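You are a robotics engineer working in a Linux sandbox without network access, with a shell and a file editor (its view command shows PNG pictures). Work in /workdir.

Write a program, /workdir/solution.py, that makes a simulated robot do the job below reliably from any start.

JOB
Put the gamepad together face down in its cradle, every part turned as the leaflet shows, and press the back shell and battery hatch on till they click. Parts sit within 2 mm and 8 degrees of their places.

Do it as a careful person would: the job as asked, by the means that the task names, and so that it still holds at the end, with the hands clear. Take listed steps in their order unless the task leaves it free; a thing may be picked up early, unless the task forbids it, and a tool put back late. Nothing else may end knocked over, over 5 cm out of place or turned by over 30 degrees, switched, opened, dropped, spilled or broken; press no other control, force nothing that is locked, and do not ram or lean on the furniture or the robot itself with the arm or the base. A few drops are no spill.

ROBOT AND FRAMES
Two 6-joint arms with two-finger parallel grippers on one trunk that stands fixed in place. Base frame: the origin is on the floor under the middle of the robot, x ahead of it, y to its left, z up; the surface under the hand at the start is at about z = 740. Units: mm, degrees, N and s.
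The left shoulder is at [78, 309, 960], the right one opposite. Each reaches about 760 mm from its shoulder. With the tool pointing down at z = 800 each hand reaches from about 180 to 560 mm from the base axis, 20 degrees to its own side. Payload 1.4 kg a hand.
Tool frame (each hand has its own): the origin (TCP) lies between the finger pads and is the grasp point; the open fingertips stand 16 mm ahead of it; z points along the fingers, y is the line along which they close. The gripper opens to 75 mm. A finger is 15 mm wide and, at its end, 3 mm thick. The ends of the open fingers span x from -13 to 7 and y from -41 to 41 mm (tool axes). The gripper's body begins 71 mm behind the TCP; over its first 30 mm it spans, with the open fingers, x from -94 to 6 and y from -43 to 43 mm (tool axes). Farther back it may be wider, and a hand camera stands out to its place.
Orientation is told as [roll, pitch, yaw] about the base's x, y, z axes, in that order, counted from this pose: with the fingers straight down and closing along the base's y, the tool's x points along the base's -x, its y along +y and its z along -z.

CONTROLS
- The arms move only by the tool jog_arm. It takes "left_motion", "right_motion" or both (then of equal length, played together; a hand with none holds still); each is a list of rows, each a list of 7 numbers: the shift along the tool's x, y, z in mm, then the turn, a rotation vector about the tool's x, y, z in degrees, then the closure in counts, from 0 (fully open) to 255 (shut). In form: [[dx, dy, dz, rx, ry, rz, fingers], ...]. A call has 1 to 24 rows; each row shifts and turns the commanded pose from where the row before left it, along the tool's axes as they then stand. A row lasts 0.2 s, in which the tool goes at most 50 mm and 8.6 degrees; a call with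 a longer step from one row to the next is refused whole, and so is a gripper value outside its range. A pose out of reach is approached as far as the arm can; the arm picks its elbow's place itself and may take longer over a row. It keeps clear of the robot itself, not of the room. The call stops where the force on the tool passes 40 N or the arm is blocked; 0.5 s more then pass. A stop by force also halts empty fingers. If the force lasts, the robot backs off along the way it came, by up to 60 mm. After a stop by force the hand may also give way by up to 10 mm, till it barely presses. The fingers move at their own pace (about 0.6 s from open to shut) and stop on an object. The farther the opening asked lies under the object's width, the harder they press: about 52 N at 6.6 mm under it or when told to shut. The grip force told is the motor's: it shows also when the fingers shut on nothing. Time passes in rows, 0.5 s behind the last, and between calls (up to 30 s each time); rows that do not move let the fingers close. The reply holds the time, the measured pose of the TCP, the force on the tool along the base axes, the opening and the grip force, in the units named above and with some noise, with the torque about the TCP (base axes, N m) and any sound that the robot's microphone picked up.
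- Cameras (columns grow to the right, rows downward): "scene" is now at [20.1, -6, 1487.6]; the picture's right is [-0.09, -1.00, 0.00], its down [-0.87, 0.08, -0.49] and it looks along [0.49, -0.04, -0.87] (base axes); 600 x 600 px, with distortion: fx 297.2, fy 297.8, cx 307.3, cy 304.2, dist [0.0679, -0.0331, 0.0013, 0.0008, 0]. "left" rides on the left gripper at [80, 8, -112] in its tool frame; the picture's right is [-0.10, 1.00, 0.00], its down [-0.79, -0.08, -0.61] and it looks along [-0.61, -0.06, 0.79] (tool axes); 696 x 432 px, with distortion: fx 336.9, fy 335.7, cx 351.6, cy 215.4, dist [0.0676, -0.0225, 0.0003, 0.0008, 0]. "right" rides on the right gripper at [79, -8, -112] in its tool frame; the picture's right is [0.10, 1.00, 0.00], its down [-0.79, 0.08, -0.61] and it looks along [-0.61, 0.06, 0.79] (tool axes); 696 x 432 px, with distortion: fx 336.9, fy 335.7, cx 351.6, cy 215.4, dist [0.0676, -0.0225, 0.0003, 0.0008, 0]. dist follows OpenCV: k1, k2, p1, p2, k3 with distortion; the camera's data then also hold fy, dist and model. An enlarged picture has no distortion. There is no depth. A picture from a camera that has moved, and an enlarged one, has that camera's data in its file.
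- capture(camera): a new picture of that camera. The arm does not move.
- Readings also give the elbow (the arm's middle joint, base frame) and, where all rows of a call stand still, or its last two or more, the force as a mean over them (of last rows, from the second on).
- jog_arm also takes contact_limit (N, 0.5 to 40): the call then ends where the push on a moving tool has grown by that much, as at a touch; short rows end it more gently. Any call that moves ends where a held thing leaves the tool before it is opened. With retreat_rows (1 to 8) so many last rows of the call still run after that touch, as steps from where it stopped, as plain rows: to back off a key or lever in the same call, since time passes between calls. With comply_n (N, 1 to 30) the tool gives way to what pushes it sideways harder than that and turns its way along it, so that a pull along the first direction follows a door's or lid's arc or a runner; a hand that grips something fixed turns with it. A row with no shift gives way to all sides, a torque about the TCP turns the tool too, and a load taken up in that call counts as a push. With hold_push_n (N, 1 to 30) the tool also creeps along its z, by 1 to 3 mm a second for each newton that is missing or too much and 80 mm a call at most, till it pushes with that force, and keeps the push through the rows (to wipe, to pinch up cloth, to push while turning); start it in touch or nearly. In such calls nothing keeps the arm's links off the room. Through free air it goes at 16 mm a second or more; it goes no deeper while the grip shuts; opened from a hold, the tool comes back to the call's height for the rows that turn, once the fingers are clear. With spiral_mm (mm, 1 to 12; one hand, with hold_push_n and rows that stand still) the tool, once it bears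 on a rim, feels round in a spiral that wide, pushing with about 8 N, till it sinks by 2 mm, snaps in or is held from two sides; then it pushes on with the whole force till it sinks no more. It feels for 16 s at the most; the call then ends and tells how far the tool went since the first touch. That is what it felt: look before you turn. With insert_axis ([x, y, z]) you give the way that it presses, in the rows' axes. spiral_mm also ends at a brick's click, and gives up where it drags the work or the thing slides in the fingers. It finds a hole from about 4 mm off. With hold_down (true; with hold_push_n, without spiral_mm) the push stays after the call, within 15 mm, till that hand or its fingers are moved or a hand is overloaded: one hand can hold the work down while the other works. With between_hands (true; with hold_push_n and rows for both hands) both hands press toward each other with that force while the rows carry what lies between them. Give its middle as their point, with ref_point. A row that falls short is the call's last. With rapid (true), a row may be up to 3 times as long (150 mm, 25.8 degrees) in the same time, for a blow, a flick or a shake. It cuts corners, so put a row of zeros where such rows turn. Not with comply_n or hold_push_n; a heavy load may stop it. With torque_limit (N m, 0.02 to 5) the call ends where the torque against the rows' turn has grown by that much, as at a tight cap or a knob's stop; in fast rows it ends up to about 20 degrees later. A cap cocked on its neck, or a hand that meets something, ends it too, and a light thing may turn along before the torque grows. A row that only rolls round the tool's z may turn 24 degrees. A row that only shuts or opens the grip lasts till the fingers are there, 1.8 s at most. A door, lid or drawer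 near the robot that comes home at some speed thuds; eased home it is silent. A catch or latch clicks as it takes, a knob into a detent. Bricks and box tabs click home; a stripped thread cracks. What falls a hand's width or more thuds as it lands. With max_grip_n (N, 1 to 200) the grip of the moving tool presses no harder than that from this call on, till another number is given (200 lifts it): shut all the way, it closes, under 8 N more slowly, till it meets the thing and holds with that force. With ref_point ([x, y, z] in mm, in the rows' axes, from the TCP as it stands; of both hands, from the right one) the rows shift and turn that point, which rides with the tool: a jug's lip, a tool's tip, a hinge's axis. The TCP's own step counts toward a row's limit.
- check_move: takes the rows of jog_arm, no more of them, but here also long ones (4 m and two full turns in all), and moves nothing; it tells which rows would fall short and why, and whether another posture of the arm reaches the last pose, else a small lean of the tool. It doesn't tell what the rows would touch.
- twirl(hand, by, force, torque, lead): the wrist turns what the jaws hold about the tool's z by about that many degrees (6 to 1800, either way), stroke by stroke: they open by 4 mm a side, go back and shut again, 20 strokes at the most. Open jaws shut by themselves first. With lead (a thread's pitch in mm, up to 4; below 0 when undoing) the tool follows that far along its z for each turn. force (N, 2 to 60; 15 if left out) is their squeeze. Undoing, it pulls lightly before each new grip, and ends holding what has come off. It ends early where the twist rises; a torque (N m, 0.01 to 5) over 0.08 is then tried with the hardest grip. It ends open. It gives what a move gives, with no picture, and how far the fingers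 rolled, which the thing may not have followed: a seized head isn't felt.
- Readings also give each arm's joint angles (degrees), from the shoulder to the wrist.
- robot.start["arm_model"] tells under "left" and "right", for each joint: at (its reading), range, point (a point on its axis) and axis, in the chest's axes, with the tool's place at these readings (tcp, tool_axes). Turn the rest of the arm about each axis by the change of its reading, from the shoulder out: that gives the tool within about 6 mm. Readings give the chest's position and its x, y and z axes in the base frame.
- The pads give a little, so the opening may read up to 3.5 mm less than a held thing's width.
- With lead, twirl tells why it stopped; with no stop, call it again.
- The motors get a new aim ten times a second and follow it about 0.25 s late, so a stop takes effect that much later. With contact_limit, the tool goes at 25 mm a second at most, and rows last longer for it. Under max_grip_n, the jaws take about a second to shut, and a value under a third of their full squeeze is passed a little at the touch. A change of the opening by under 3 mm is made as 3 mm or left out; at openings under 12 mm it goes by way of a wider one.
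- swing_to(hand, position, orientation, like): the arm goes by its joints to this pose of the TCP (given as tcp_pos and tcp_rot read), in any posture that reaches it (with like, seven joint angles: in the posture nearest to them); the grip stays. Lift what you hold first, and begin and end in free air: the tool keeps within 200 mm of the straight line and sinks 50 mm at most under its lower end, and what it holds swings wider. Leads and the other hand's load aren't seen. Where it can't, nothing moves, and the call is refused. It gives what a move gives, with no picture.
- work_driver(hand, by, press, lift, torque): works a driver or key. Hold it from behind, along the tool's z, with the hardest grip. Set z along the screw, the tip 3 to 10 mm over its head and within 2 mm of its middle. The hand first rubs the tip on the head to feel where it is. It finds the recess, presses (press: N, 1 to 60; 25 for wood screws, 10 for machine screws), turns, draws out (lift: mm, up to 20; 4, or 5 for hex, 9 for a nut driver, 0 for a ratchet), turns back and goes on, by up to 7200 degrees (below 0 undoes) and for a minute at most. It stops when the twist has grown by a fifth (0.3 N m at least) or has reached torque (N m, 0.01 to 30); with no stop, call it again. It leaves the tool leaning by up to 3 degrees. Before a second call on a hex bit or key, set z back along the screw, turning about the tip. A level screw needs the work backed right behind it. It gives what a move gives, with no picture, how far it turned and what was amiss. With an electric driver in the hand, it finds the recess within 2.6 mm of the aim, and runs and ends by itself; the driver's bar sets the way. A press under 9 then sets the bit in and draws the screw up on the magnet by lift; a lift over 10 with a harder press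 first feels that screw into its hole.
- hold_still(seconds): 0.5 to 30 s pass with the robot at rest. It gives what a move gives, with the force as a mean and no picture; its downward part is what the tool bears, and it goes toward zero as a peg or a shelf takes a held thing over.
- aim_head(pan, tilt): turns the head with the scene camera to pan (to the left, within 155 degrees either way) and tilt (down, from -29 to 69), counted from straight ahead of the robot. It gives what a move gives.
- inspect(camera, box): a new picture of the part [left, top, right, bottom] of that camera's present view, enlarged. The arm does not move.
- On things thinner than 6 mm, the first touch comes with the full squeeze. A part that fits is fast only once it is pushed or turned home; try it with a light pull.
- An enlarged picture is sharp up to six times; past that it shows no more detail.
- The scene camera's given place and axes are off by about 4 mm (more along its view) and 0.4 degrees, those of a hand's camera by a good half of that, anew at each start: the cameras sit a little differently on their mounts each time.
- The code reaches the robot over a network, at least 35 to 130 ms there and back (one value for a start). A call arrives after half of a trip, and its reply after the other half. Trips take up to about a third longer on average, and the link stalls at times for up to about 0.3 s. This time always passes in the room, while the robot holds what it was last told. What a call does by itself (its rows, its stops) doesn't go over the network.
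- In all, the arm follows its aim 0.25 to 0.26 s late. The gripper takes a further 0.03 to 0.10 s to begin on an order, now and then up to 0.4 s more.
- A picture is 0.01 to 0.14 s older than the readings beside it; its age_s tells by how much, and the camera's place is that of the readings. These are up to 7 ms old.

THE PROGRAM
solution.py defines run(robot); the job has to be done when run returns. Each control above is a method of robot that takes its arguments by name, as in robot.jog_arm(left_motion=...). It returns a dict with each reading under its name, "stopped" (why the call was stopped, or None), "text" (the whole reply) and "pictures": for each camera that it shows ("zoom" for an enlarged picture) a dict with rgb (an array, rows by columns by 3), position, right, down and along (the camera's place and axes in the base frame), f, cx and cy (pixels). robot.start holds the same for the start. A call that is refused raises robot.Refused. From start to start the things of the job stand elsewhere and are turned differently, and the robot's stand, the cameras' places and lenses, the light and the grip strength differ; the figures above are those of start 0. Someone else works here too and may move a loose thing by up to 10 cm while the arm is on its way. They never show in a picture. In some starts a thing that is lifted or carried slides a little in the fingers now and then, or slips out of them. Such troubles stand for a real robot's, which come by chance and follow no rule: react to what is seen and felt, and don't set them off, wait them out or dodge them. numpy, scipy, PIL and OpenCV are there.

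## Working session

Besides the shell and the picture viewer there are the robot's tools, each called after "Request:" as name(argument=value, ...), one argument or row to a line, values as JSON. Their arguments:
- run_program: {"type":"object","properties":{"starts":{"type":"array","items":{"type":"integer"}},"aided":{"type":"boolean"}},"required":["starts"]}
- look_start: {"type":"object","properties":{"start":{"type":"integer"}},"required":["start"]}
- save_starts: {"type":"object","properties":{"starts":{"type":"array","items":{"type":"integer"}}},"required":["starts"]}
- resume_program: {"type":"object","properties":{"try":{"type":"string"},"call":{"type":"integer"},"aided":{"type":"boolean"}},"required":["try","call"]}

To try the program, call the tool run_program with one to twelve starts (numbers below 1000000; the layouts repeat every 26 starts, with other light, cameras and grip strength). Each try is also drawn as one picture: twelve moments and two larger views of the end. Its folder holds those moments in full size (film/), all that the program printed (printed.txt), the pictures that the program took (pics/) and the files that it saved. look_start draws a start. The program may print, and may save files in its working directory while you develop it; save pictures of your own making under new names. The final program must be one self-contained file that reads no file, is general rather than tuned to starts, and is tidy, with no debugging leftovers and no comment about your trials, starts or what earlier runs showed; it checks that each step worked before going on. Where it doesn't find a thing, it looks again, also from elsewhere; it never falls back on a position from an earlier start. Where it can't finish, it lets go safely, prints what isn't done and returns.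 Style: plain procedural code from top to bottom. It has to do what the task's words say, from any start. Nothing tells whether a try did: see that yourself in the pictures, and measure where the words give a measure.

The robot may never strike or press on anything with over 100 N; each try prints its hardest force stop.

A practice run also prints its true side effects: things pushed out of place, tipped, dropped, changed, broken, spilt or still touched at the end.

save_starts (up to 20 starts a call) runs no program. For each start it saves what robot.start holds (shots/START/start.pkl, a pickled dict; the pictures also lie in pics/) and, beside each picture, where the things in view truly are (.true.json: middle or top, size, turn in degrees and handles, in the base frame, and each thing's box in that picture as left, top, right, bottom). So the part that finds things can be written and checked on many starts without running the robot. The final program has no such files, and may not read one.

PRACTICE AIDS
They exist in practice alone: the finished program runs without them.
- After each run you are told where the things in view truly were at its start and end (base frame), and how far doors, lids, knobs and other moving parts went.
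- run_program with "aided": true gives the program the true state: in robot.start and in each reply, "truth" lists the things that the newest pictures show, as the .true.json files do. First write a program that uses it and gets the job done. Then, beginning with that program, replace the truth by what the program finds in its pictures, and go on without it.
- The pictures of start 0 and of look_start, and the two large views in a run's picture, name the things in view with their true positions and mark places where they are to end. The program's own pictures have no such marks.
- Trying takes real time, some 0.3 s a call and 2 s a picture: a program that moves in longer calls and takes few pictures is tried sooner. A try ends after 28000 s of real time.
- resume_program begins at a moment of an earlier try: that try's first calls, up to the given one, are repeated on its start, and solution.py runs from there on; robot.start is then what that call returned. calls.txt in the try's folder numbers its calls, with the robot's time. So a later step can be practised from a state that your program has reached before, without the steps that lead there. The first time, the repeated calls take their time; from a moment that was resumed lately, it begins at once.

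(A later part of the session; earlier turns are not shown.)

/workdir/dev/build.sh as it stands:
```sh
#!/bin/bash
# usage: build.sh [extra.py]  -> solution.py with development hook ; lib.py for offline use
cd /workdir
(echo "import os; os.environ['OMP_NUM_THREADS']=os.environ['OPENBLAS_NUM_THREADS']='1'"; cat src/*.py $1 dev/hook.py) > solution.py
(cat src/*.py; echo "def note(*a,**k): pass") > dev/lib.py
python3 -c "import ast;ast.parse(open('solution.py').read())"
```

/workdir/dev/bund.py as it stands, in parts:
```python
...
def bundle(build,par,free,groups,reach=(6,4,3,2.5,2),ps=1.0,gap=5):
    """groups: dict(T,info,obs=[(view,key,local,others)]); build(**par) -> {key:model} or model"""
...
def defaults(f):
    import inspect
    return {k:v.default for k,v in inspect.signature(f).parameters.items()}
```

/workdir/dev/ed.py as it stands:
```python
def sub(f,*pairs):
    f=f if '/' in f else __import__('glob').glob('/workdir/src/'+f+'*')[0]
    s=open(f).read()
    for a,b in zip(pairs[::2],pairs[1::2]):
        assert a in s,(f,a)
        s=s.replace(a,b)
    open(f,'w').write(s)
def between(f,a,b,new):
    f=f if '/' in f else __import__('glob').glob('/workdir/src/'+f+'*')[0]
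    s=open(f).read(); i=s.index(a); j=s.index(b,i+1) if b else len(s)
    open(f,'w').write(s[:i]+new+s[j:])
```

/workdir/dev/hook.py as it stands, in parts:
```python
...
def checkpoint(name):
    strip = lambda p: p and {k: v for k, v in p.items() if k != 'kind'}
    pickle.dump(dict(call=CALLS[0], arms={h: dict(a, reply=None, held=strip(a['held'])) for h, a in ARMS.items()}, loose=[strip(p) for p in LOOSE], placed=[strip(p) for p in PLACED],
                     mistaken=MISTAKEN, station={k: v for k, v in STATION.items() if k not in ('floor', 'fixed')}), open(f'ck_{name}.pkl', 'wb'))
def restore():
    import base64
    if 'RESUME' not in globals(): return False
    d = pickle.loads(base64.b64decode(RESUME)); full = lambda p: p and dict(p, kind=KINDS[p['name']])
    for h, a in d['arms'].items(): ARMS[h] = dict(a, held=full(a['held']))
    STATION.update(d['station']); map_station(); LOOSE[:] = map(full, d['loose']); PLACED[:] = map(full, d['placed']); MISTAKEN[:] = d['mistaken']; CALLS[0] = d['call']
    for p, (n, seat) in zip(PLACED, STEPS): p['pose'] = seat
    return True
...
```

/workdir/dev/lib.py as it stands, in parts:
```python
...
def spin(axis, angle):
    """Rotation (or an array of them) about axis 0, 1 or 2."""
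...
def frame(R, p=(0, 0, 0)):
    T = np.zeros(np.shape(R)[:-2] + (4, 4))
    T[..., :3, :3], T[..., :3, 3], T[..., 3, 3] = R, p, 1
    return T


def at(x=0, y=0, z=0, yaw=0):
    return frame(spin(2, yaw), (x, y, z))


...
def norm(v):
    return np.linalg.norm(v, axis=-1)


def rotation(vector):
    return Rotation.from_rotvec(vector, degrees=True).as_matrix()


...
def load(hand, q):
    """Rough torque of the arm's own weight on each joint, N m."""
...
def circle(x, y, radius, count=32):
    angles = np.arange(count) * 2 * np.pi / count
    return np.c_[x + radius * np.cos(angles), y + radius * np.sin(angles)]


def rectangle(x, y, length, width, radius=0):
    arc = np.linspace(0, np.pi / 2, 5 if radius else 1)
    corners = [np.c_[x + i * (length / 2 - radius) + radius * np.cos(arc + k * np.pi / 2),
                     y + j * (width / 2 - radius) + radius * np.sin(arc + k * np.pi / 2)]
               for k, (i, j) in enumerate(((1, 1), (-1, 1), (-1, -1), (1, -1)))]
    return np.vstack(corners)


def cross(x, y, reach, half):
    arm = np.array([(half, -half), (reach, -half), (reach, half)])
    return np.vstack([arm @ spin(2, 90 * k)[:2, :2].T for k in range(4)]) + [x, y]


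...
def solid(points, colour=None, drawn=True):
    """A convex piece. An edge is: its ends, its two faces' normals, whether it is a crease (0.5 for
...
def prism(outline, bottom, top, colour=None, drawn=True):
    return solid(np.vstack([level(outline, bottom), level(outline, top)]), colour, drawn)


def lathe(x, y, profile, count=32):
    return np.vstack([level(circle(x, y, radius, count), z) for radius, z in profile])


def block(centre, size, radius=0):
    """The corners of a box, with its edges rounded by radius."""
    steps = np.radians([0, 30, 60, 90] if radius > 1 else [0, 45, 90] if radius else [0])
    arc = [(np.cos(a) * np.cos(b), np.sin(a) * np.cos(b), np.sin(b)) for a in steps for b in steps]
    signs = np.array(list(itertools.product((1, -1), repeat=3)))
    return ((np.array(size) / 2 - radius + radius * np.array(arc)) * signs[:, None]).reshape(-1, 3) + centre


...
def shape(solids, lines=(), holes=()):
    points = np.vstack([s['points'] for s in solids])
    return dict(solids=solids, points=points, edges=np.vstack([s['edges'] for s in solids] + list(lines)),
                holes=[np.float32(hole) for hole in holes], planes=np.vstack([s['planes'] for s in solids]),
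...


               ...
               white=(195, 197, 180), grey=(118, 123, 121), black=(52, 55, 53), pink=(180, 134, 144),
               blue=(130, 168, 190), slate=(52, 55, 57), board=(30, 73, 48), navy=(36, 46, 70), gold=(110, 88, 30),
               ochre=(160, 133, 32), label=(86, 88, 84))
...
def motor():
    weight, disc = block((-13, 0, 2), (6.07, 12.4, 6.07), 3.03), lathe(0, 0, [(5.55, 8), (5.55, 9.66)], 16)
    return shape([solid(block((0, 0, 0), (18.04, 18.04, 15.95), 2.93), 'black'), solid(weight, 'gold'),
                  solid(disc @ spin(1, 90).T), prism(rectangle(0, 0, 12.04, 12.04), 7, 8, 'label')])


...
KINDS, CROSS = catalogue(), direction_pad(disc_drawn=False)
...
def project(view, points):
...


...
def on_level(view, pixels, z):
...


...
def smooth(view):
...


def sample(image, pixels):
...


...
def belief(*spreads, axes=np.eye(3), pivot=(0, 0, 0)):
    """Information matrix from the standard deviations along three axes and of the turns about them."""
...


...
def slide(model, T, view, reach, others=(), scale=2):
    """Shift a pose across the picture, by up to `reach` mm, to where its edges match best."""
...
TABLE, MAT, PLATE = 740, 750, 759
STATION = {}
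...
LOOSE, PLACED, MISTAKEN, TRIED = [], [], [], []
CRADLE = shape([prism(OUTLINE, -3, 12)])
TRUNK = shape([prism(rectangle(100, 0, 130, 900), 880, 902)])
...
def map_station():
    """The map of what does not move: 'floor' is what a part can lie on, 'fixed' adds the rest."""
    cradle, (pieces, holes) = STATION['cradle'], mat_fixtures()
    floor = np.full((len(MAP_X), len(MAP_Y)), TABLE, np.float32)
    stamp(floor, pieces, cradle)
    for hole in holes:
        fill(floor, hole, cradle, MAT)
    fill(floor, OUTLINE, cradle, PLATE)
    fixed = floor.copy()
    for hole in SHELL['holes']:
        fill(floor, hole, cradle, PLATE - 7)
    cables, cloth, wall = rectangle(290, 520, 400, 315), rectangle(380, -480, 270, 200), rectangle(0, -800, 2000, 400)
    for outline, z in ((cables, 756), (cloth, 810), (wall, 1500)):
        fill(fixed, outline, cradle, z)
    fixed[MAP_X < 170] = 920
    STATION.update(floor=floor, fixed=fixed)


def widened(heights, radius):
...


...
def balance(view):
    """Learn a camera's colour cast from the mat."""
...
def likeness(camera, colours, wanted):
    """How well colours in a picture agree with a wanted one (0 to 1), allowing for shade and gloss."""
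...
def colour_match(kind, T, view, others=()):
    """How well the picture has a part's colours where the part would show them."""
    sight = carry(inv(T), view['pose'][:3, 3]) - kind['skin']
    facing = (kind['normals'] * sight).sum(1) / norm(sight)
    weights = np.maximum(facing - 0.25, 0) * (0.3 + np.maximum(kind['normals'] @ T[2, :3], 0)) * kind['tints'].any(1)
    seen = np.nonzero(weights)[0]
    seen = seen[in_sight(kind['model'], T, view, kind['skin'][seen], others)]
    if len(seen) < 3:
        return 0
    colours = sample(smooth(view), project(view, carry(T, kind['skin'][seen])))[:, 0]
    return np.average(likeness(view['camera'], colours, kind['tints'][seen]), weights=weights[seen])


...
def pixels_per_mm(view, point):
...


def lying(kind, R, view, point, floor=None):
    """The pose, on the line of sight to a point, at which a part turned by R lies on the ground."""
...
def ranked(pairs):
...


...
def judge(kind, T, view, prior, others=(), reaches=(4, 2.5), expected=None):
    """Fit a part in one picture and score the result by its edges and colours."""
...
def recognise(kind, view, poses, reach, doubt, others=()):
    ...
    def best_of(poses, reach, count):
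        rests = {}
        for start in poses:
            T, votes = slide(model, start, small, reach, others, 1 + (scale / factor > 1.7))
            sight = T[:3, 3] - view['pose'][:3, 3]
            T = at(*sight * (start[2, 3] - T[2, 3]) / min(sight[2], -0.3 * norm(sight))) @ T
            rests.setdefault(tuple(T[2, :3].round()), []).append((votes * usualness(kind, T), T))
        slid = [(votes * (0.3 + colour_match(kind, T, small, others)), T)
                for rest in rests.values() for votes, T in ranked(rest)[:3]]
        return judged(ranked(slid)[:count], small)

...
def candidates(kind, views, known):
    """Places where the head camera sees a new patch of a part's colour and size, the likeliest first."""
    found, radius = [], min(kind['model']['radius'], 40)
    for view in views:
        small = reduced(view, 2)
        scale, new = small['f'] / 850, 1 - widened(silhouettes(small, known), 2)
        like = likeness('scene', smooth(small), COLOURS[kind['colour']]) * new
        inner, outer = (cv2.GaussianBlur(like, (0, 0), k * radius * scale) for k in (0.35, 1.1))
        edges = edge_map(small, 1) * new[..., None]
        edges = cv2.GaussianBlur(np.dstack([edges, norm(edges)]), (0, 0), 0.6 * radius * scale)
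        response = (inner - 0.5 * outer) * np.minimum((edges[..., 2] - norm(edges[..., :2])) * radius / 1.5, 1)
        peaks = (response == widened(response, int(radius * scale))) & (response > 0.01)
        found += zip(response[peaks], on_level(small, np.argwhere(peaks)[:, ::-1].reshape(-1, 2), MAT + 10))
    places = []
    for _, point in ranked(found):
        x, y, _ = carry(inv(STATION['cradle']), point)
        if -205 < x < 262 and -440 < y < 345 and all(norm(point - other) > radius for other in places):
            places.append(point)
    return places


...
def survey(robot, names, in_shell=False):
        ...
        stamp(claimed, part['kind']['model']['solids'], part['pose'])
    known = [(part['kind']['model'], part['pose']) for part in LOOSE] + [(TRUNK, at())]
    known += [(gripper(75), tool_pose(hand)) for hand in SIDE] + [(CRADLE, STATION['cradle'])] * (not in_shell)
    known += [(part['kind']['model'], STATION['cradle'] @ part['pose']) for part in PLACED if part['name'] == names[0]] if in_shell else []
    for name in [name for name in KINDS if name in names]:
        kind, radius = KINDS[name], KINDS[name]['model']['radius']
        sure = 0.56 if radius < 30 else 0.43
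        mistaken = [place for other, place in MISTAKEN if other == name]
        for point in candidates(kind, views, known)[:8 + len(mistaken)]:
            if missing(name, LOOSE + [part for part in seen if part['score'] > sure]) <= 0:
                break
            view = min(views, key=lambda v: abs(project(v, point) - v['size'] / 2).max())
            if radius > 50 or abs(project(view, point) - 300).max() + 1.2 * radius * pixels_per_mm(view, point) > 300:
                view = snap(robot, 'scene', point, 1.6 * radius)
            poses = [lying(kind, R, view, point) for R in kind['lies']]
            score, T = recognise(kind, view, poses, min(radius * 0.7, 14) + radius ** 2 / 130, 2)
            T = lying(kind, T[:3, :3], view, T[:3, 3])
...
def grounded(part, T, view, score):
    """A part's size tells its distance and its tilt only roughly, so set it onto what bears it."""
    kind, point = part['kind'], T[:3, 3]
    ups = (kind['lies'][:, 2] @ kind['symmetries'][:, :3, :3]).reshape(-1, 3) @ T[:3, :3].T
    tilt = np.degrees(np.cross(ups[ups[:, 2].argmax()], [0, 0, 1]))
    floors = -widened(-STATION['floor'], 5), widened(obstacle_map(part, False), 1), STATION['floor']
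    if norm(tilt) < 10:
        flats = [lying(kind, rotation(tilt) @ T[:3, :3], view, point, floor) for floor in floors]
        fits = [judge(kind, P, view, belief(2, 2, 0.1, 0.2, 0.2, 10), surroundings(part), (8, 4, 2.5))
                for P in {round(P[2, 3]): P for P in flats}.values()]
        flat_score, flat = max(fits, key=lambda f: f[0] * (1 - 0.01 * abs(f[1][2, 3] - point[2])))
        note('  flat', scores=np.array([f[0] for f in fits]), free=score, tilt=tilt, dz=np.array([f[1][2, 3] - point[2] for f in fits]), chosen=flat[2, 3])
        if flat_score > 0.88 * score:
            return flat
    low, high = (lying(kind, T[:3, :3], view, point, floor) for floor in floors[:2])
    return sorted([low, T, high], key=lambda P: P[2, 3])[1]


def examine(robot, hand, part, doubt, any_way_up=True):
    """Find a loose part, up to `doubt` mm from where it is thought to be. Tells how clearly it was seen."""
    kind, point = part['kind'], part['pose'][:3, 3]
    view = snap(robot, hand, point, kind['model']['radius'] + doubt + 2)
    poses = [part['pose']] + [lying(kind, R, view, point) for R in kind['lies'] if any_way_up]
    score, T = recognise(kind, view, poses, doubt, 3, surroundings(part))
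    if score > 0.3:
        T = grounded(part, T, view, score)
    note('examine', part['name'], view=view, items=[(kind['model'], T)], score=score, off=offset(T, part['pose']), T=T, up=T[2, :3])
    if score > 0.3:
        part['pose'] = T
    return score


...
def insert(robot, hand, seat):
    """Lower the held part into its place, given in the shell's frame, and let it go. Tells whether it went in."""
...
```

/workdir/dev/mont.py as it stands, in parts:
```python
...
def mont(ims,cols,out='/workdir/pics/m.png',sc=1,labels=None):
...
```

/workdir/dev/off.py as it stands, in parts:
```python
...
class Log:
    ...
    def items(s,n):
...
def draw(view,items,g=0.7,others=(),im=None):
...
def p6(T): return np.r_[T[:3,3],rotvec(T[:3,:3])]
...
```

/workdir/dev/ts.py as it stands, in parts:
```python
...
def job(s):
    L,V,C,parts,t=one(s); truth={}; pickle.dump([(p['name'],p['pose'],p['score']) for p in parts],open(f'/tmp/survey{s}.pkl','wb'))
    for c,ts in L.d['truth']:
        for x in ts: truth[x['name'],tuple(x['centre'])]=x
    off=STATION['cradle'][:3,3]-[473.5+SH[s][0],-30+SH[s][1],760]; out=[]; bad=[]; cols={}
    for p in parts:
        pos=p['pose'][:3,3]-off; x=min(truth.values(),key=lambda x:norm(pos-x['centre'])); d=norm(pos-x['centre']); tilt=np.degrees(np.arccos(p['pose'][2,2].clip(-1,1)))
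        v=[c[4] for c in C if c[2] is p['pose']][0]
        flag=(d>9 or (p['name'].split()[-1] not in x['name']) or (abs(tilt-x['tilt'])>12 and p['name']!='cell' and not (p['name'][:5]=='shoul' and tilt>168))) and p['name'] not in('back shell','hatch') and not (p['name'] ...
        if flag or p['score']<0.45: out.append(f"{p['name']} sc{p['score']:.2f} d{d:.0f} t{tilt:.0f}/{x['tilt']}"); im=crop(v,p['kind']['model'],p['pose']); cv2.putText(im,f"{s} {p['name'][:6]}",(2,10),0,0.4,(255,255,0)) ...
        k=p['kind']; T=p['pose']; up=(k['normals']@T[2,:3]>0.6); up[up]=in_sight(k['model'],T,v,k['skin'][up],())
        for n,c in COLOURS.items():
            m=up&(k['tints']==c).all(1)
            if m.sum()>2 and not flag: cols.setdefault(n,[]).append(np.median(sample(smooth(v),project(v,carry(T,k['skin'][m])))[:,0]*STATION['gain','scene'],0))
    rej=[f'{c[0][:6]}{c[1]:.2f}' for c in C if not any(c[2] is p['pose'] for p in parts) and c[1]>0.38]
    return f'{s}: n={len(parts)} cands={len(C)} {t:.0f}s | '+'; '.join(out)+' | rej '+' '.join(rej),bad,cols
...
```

View /workdir/pics/m.png

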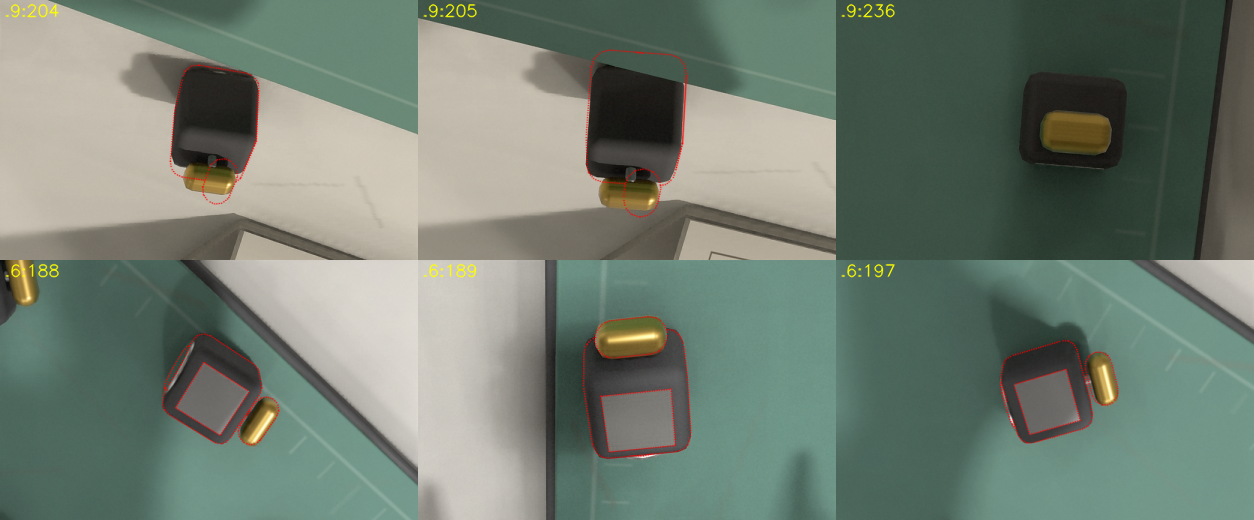

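```bash
cd /workdir/dev; cat > mot.py <<'E'
from bund import *
def motor2(l=18.04,w=18.04,h=15.95,r=2.93,wx=-13,wz=2,wl=12.4,wd=6.07,wh=6.07,wr=2.7,dr=5.55,dx=9.66,lw=12.04,lz=8,sr=1):
    weight, disc = block((wx, 0, wz), (wd, wl, wh), min(wr,wd/2-.01,wh/2-.01)), lathe(0, 0, [(dr, 8), (dr, dx)], 16)
    return shape([solid(block((0, 0, 0), (l, w, h), r), 'black'), solid(weight, 'gold'),
                  solid(disc @ spin(1, 90).T), prism(rectangle(0, 0, lw, lw), 7, lz, 'label')])
if __name__=='__main__':
    G=[]; K=KINDS['motor']; ims=[]
    for run,ids in (('027_start6',(188,189,197,198)),('027_start7',(203,204,212,213)),('027_start9',(204,205,207,208,236))):
        L=Log(run); L.restore(); STATION['cradle'][2,3]=PLATE; map_station()
        for i in ids:
            v=L[i]; T=L.items(i)[0][1]
            if run[-1]=='9':
                c=[]
                for yaw in (0,90,180,270):
                  for z in (740,750):
                    R=T[:3,:3]@spin(0,yaw); R=rotation(np.degrees(np.cross(-R[:,0],[0,0,1])))@R
                    P=frame(R,on_level(v,project(v,T[:3,3]),z+9.66)[0]); P=slide(K['model'],P,v,5)[0]
                    s,P=judge(K,P,v,belief(2,2,0.5,1,1,10),(),(10,5,2.5)); c.append((s,P)); 
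                print(i,np.array([s for s,_ in c])); T=ranked(c)[0][1]; print(p6(T), colour_match(K,T,v))
            G.append(dict(T=T,info=belief(2,2,0.7,1,1,5),obs=[(v,0,np.eye(4),())]))
    par=bundle(motor2,defaults(motor2),[k for k in defaults(motor2) if k!='sr'],G,reach=(8,6,4,3,2.5,2))
    M=motor2(**par)
    def crop(v,T):
        c=project(v,T[:3,3])[0]; k=130/(20*pixels_per_mm(v,T[:3,3])); w=dict(v,f=v['f']*k,centre=(v['centre']-c)*k+130,size=np.array([260,260]))
        w['rgb']=cv2.warpAffine(v['rgb'],np.float32([[k,0,130-c[0]*k],[0,k,130-c[1]*k]]),(260,260),flags=cv2.INTER_CUBIC); w.pop('smooth',0); return draw(w,[(M,T)],0.6)
    mont([crop(g['obs'][0][0],g['T']) for g in G[5:]],4,sc=1)
E
python3 mot.py; ls ../pics
```

```text
204 [0.41 0.47 0.55 0.35 0.37 0.41 0.35 0.3 ]
[671.28 -60.01 749.43 -12.65  89.84  12.71] 0.5965482859149642
205 [0.36 0.33 0.51 0.21 0.37 0.33 0.29 0.22]
[672.99 -59.91 751.05 -12.37  89.01  12.35] 0.532124916706753
207 [0.4  0.42 0.57 0.39 0.4  0.41 0.28 0.27]
[672.89 -59.04 749.67 -12.54  89.96  12.35] 0.661720238058841
208 [0.34 0.32 0.46 0.19 0.35 0.33 0.26 0.21]
[673.18 -59.84 751.17 -12.46  89.02  12.39] 0.40785638745757635
236 [0.29 0.43 0.23 0.22 0.21 0.28 0.21 0.19]
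[ 381.86 -148.59  759.42  -70.69   68.55   71.04] 0.22819822898105147
l=18.11(0.04) w=18.04(0.03) h=15.89(0.06) r=2.67(0.04) wx=-13.26(0.02) wz=2.41(0.04) wl=12.02(0.05) wd=5.44(0.04) wh=6.65(0.06) wr=2.44(0.05) dr=5.67(0.07) dx=9.54(0.03) lw=12.14(0.02) lz=7.96(0.03) | support [0.73 0.8  0.79 0.79 0.7  0.75 0.68 0.69 0.78 0.67 0.78 0.67 0.72]
a1.png
a2.png
m.png
```

View /workdir/pics/m.png

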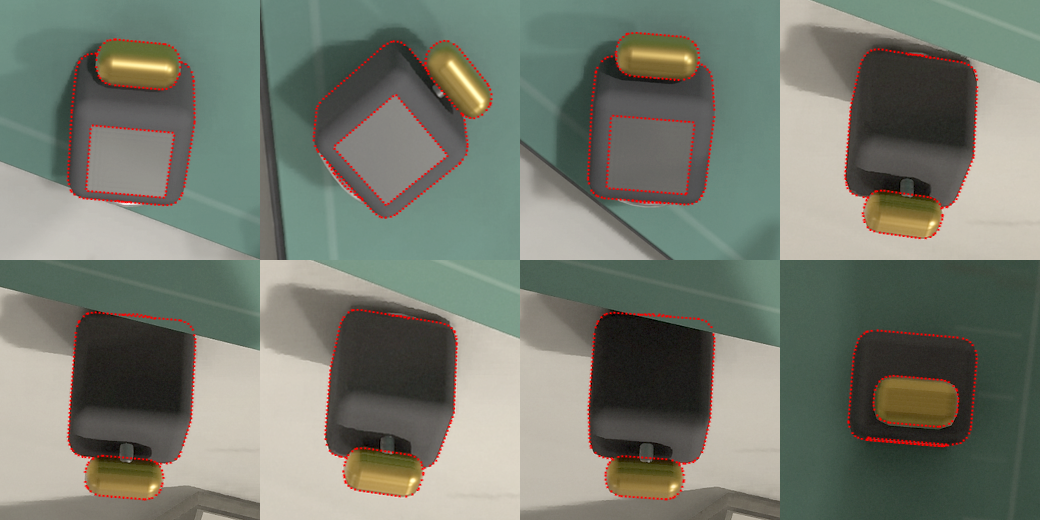

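```bash
cd /workdir/dev; cat > /tmp/e3.py <<'E'
import sys; sys.path.insert(0,'/workdir/dev')
from ed import *
sub('e_parts',"block((-13, 0, 2), (6.07, 12.4, 6.07), 3.03), lathe(0, 0, [(5.55, 8), (5.55, 9.66)], 16)","block((-13.26, 0, 2.4), (5.44, 12, 6.65), 2.44), lathe(0, 0, [(5.65, 8), (5.65, 9.55)], 16)",
"(18.04, 18.04, 15.95), 2.93)","(18.1, 18.04, 15.9), 2.7)","gold=(110, 88, 30)","gold=(122, 102, 42)")
sub('i_find',"""    return np.average(likeness(view['camera'], colours, kind['tints'][seen]), weights=weights[seen])
""","""    tint = np.unique(kind['tints'][seen].sum(1), return_inverse=True)[1]
    weights = weights[seen] / np.sqrt(np.bincount(tint, weights[seen]))[tint]
    return np.average(likeness(view['camera'], colours, kind['tints'][seen]), weights=weights)
""",
"rests.setdefault(tuple(T[2, :3].round()), [])","rests.setdefault((*T[2, :3].round(), T[2, 3] // 5), [])",
"ranked(rest)[:3]]","ranked(rest)[:4]]",
"""        found += zip(response[peaks], on_level(small, np.argwhere(peaks)[:, ::-1].reshape(-1, 2), MAT + 10))
""","""        pixels = np.argwhere(peaks)[:, ::-1]
        if len(pixels):
            around = np.vstack([(0, 0), circle(0, 0, (1.15 * kind['model']['radius'] + 3) * scale, 10)])
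            colours = np.log(sample(cv2.GaussianBlur(smooth(small), (0, 0), 0.15 * radius * scale), pixels[:, None] + around) + 12)
            standing_out = np.sort(norm(colours[:, 1:] - colours[:, :1]), axis=1)[:, 2]
            found += zip(response[peaks] * np.clip(standing_out / 0.2, 0.2, 1), on_level(small, pixels, MAT + 10))
""","[:8 + len(mistaken)]","[:12 + len(mistaken)]")
sub('l_handle',"""    poses = [part['pose']] + [lying(kind, R, view, point) for R in kind['lies'] if any_way_up]
""","""    poses, floors = [part['pose']], (STATION['floor'], STATION['lowest'])
    for R in kind['lies'] if any_way_up else []:
        high, low = (lying(kind, R, view, point, floor) for floor in floors)
        poses += [high] + [low] * int(high[2, 3] - low[2, 3] > 4)
""","floors = -widened(-STATION['floor'], 5), widened(","floors = STATION['lowest'], widened(")
sub('h_map',"STATION.update(floor=floor, fixed=fixed)","STATION.update(floor=floor, lowest=-widened(-floor, 5), fixed=fixed)",
"""    \"\"\"The map of what does not move: 'floor' is what a part can lie on, 'fixed' adds the rest.\"\"\"""",
"""    \"\"\"The maps of what does not move: 'floor' is what a part can lie on, 'lowest' the lowest floor close
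    by, and 'fixed' adds what else is in the way.\"\"\"""")
sub('/workdir/dev/hook.py',"('floor', 'fixed')","('floor', 'fixed', 'lowest')")
E
python3 /tmp/e3.py; cp lib.py lib_old.py; ./build.sh dev/r1.py; cat > tc.py <<'E'
from off import *
import lib, lib_old
def job(a):
    run,s=a; L=Log(f'{run}_start{s}'); L.restore()
    if run=='014':
        STATION['cradle'][2,3]=PLATE; balance(L[0]); V=[L[i] for i in range(2,10)]; P=[(n,T) for n,T,sc in pickle.load(open(f'/tmp/survey{s}.pkl','rb'))]
    else:
        k=[i for i,v in enumerate(L.views) if v['camera']=='scene'][2]; V=[L[i] for i in range(k,k+8)]; P=[(p['name'],p['pose']) for p in pickle.load(open(L.dir+'/ck_0.pkl','rb'))['loose']]
    STATION['shell']=STATION['cradle']; map_station(); lib_old.STATION.update(STATION); out=[]
    known=[(TRUNK,at()),(CRADLE,STATION['cradle'])]
    for name,kind in KINDS.items():
        r=[]
        for m in (lib_old,lib):
            c=np.array(m.candidates(kind,V,known)); r.append([int(np.argmax(np.r_[norm(c[:,:2]-T[:2,3])<max(0.8*kind['model']['radius'],11),True]))+1 for n,T in P if n==name])
            if name=='menu button' and a==('027',6): print(c[:16,:2].round().tolist(),[T[:3,3] for n,T in P if n==name])
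        if max(r[0]+r[1]+[0])>4: out.append(f'{name[:5]} {r[0]}>{r[1]}')
        known+=[(kind['model'],T) for n,T in P if n==name]
    return f'{run}.{s}: '+'; '.join(out)
if __name__=='__main__':
    from multiprocessing import Pool
    for r in Pool(2).map(job,[('014',s) for s in (0,2,3,4,5,6,7,8,9,10,11,12)]+[('027',s) for s in (0,3,4,6,7,9)]): print(r)
E
python3 tc.py
```

```text
[[549.0, 146.0], [289.0, 281.0], [289.0, 323.0], [394.0, 228.0], [284.0, 153.0], [331.0, -341.0], [306.0, -334.0], [294.0, -325.0], [343.0, -43.0], [228.0, 325.0], [315.0, 247.0], [342.0, 80.0], [242.0, 307.0], [293.0, 353.0], [645.0, -122.0], [679.0, -117.0]] [array([548.11, 145.33, 756.12]), array([ 346.54, -343.01,  746.11])]
[[549.0, 146.0], [289.0, 323.0], [394.0, 228.0], [343.0, -43.0], [315.0, 247.0], [342.0, 80.0], [293.0, 353.0], [402.0, 108.0], [294.0, -325.0], [404.0, -71.0], [331.0, -341.0], [638.0, 159.0], [596.0, -329.0], [223.0, -340.0], [284.0, 153.0], [228.0, 325.0]] [array([548.11, 145.33, 756.12]), array([ 346.54, -343.01,  746.11])]
014.0: shoul [5, 6]>[5, 6]; menu  [5, 1]>[4, 1]
014.2: 
014.3: shoul [4, 6]>[4, 6]
014.4: shoul [8, 7]>[7, 6]; motor [5, 6]>[3, 4]
014.5: 
014.6: shoul [5, 3]>[5, 3]
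014.7: shoul [2, 5]>[2, 5]
014.8: motor [1, 8]>[1, 8]
014.9: cell [39, 2]>[40, 2]; motor [1, 82]>[1, 82]
014.10: 
014.11: cell [47, 2]>[1, 2]; shoul [6, 3]>[6, 3]
014.12: shoul [5, 3]>[5, 3]
027.0: 
027.3: shoul [3, 5]>[3, 4]
027.4: shoul [5, 4]>[5, 4]
027.6: shoul [5, 2]>[5, 2]; menu  [1, 145]>[1, 145]
027.7: 
027.9: cell [34, 2]>[34, 2]; motor [1, 77]>[1, 77]
```

```bash
cd /workdir/dev; mkdir -p /tmp/sv_old; cp /tmp/survey*.pkl /tmp/sv_old; sed -i 's/-30+SH\[s\]\[1\],760\]/-30+SH[s][1],759]/' ts.py; time python3 ts.py
```

```text
0: n=20 cands=24 8s |  | rej menu b0.40
2: n=20 cands=22 7s |  | rej 
3: n=20 cands=34 14s |  | rej should0.39
4: n=20 cands=23 7s |  | rej should0.40 should0.41
5: n=20 cands=45 11s | motor sc0.41 d15 t0/41 | rej should0.43
6: n=20 cands=46 11s |  | rej should0.41 menu b0.44
7: n=20 cands=33 7s |  | rej should0.41 should0.39
8: n=20 cands=54 11s |  | rej should0.41
9: n=20 cands=64 15s | menu button sc0.56 d2 t1/18 | rej should0.39 menu b0.47
10: n=20 cands=21 8s |  | rej should0.45
11: n=20 cands=24 8s |  | rej should0.43 should0.39 menu b0.38
12: n=20 cands=48 11s |  | rej should0.38
real	1m2.622s
user	2m0.666s
sys	0m0.451s
```

```bash
cd /workdir; dev/build.sh dev/r1.py
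cat dev/ev.py
```

```text
import sys,glob,re
for f in sorted(glob.glob(f'/workdir/runs/{sys.argv[1]}*/notes.txt')):
    out=[]
    for l in open(f):
        w=l.split()
        if len(w)<2 or not l.startswith('c'): continue
        if w[1]=='STEP': out.append(f"\n{w[0]} {' '.join(w[2:])[:8]}:")
        elif w[1]=='plan': last=w[4][0] if w[3] in('button','pad','board','shell') else w[3][0]
        elif w[1]=='closed': out.append('pick'+last.upper())
        elif w[1] in('BLOCKED','SLID','NOT','put','press'): out.append(w[1]+(w[0] if w[1]!='BLOCKED' else ''))
        elif w[1] in('TROUBLE','FAILED','STOPPED'): out.append(f"[{w[0]} {w[1][0]} {' '.join(w[2:])[:48]}]")
        elif w[1]=='candidate' and out and out[-1]!='survey': out.append('survey')
    txt=' '.join(out).split('\n')
    print(f.split('/')[-2], ' '.join(t.split(':')[0].split(' ',1)[1][:3] for t in txt[1:] if re.fullmatch(r'[^:]*: pick[LR] ?',t)))
    for t in txt[1:]:
        if not re.fullmatch(r'[^:]*: pick[LR] ?',t): print('  ',re.sub(r'(BLOCKED ?)+',lambda m:'B%d '%m[0].count('BLOCKED'),t)[:int(sys.argv[2]) if len(sys.argv)>2 else 420])
```

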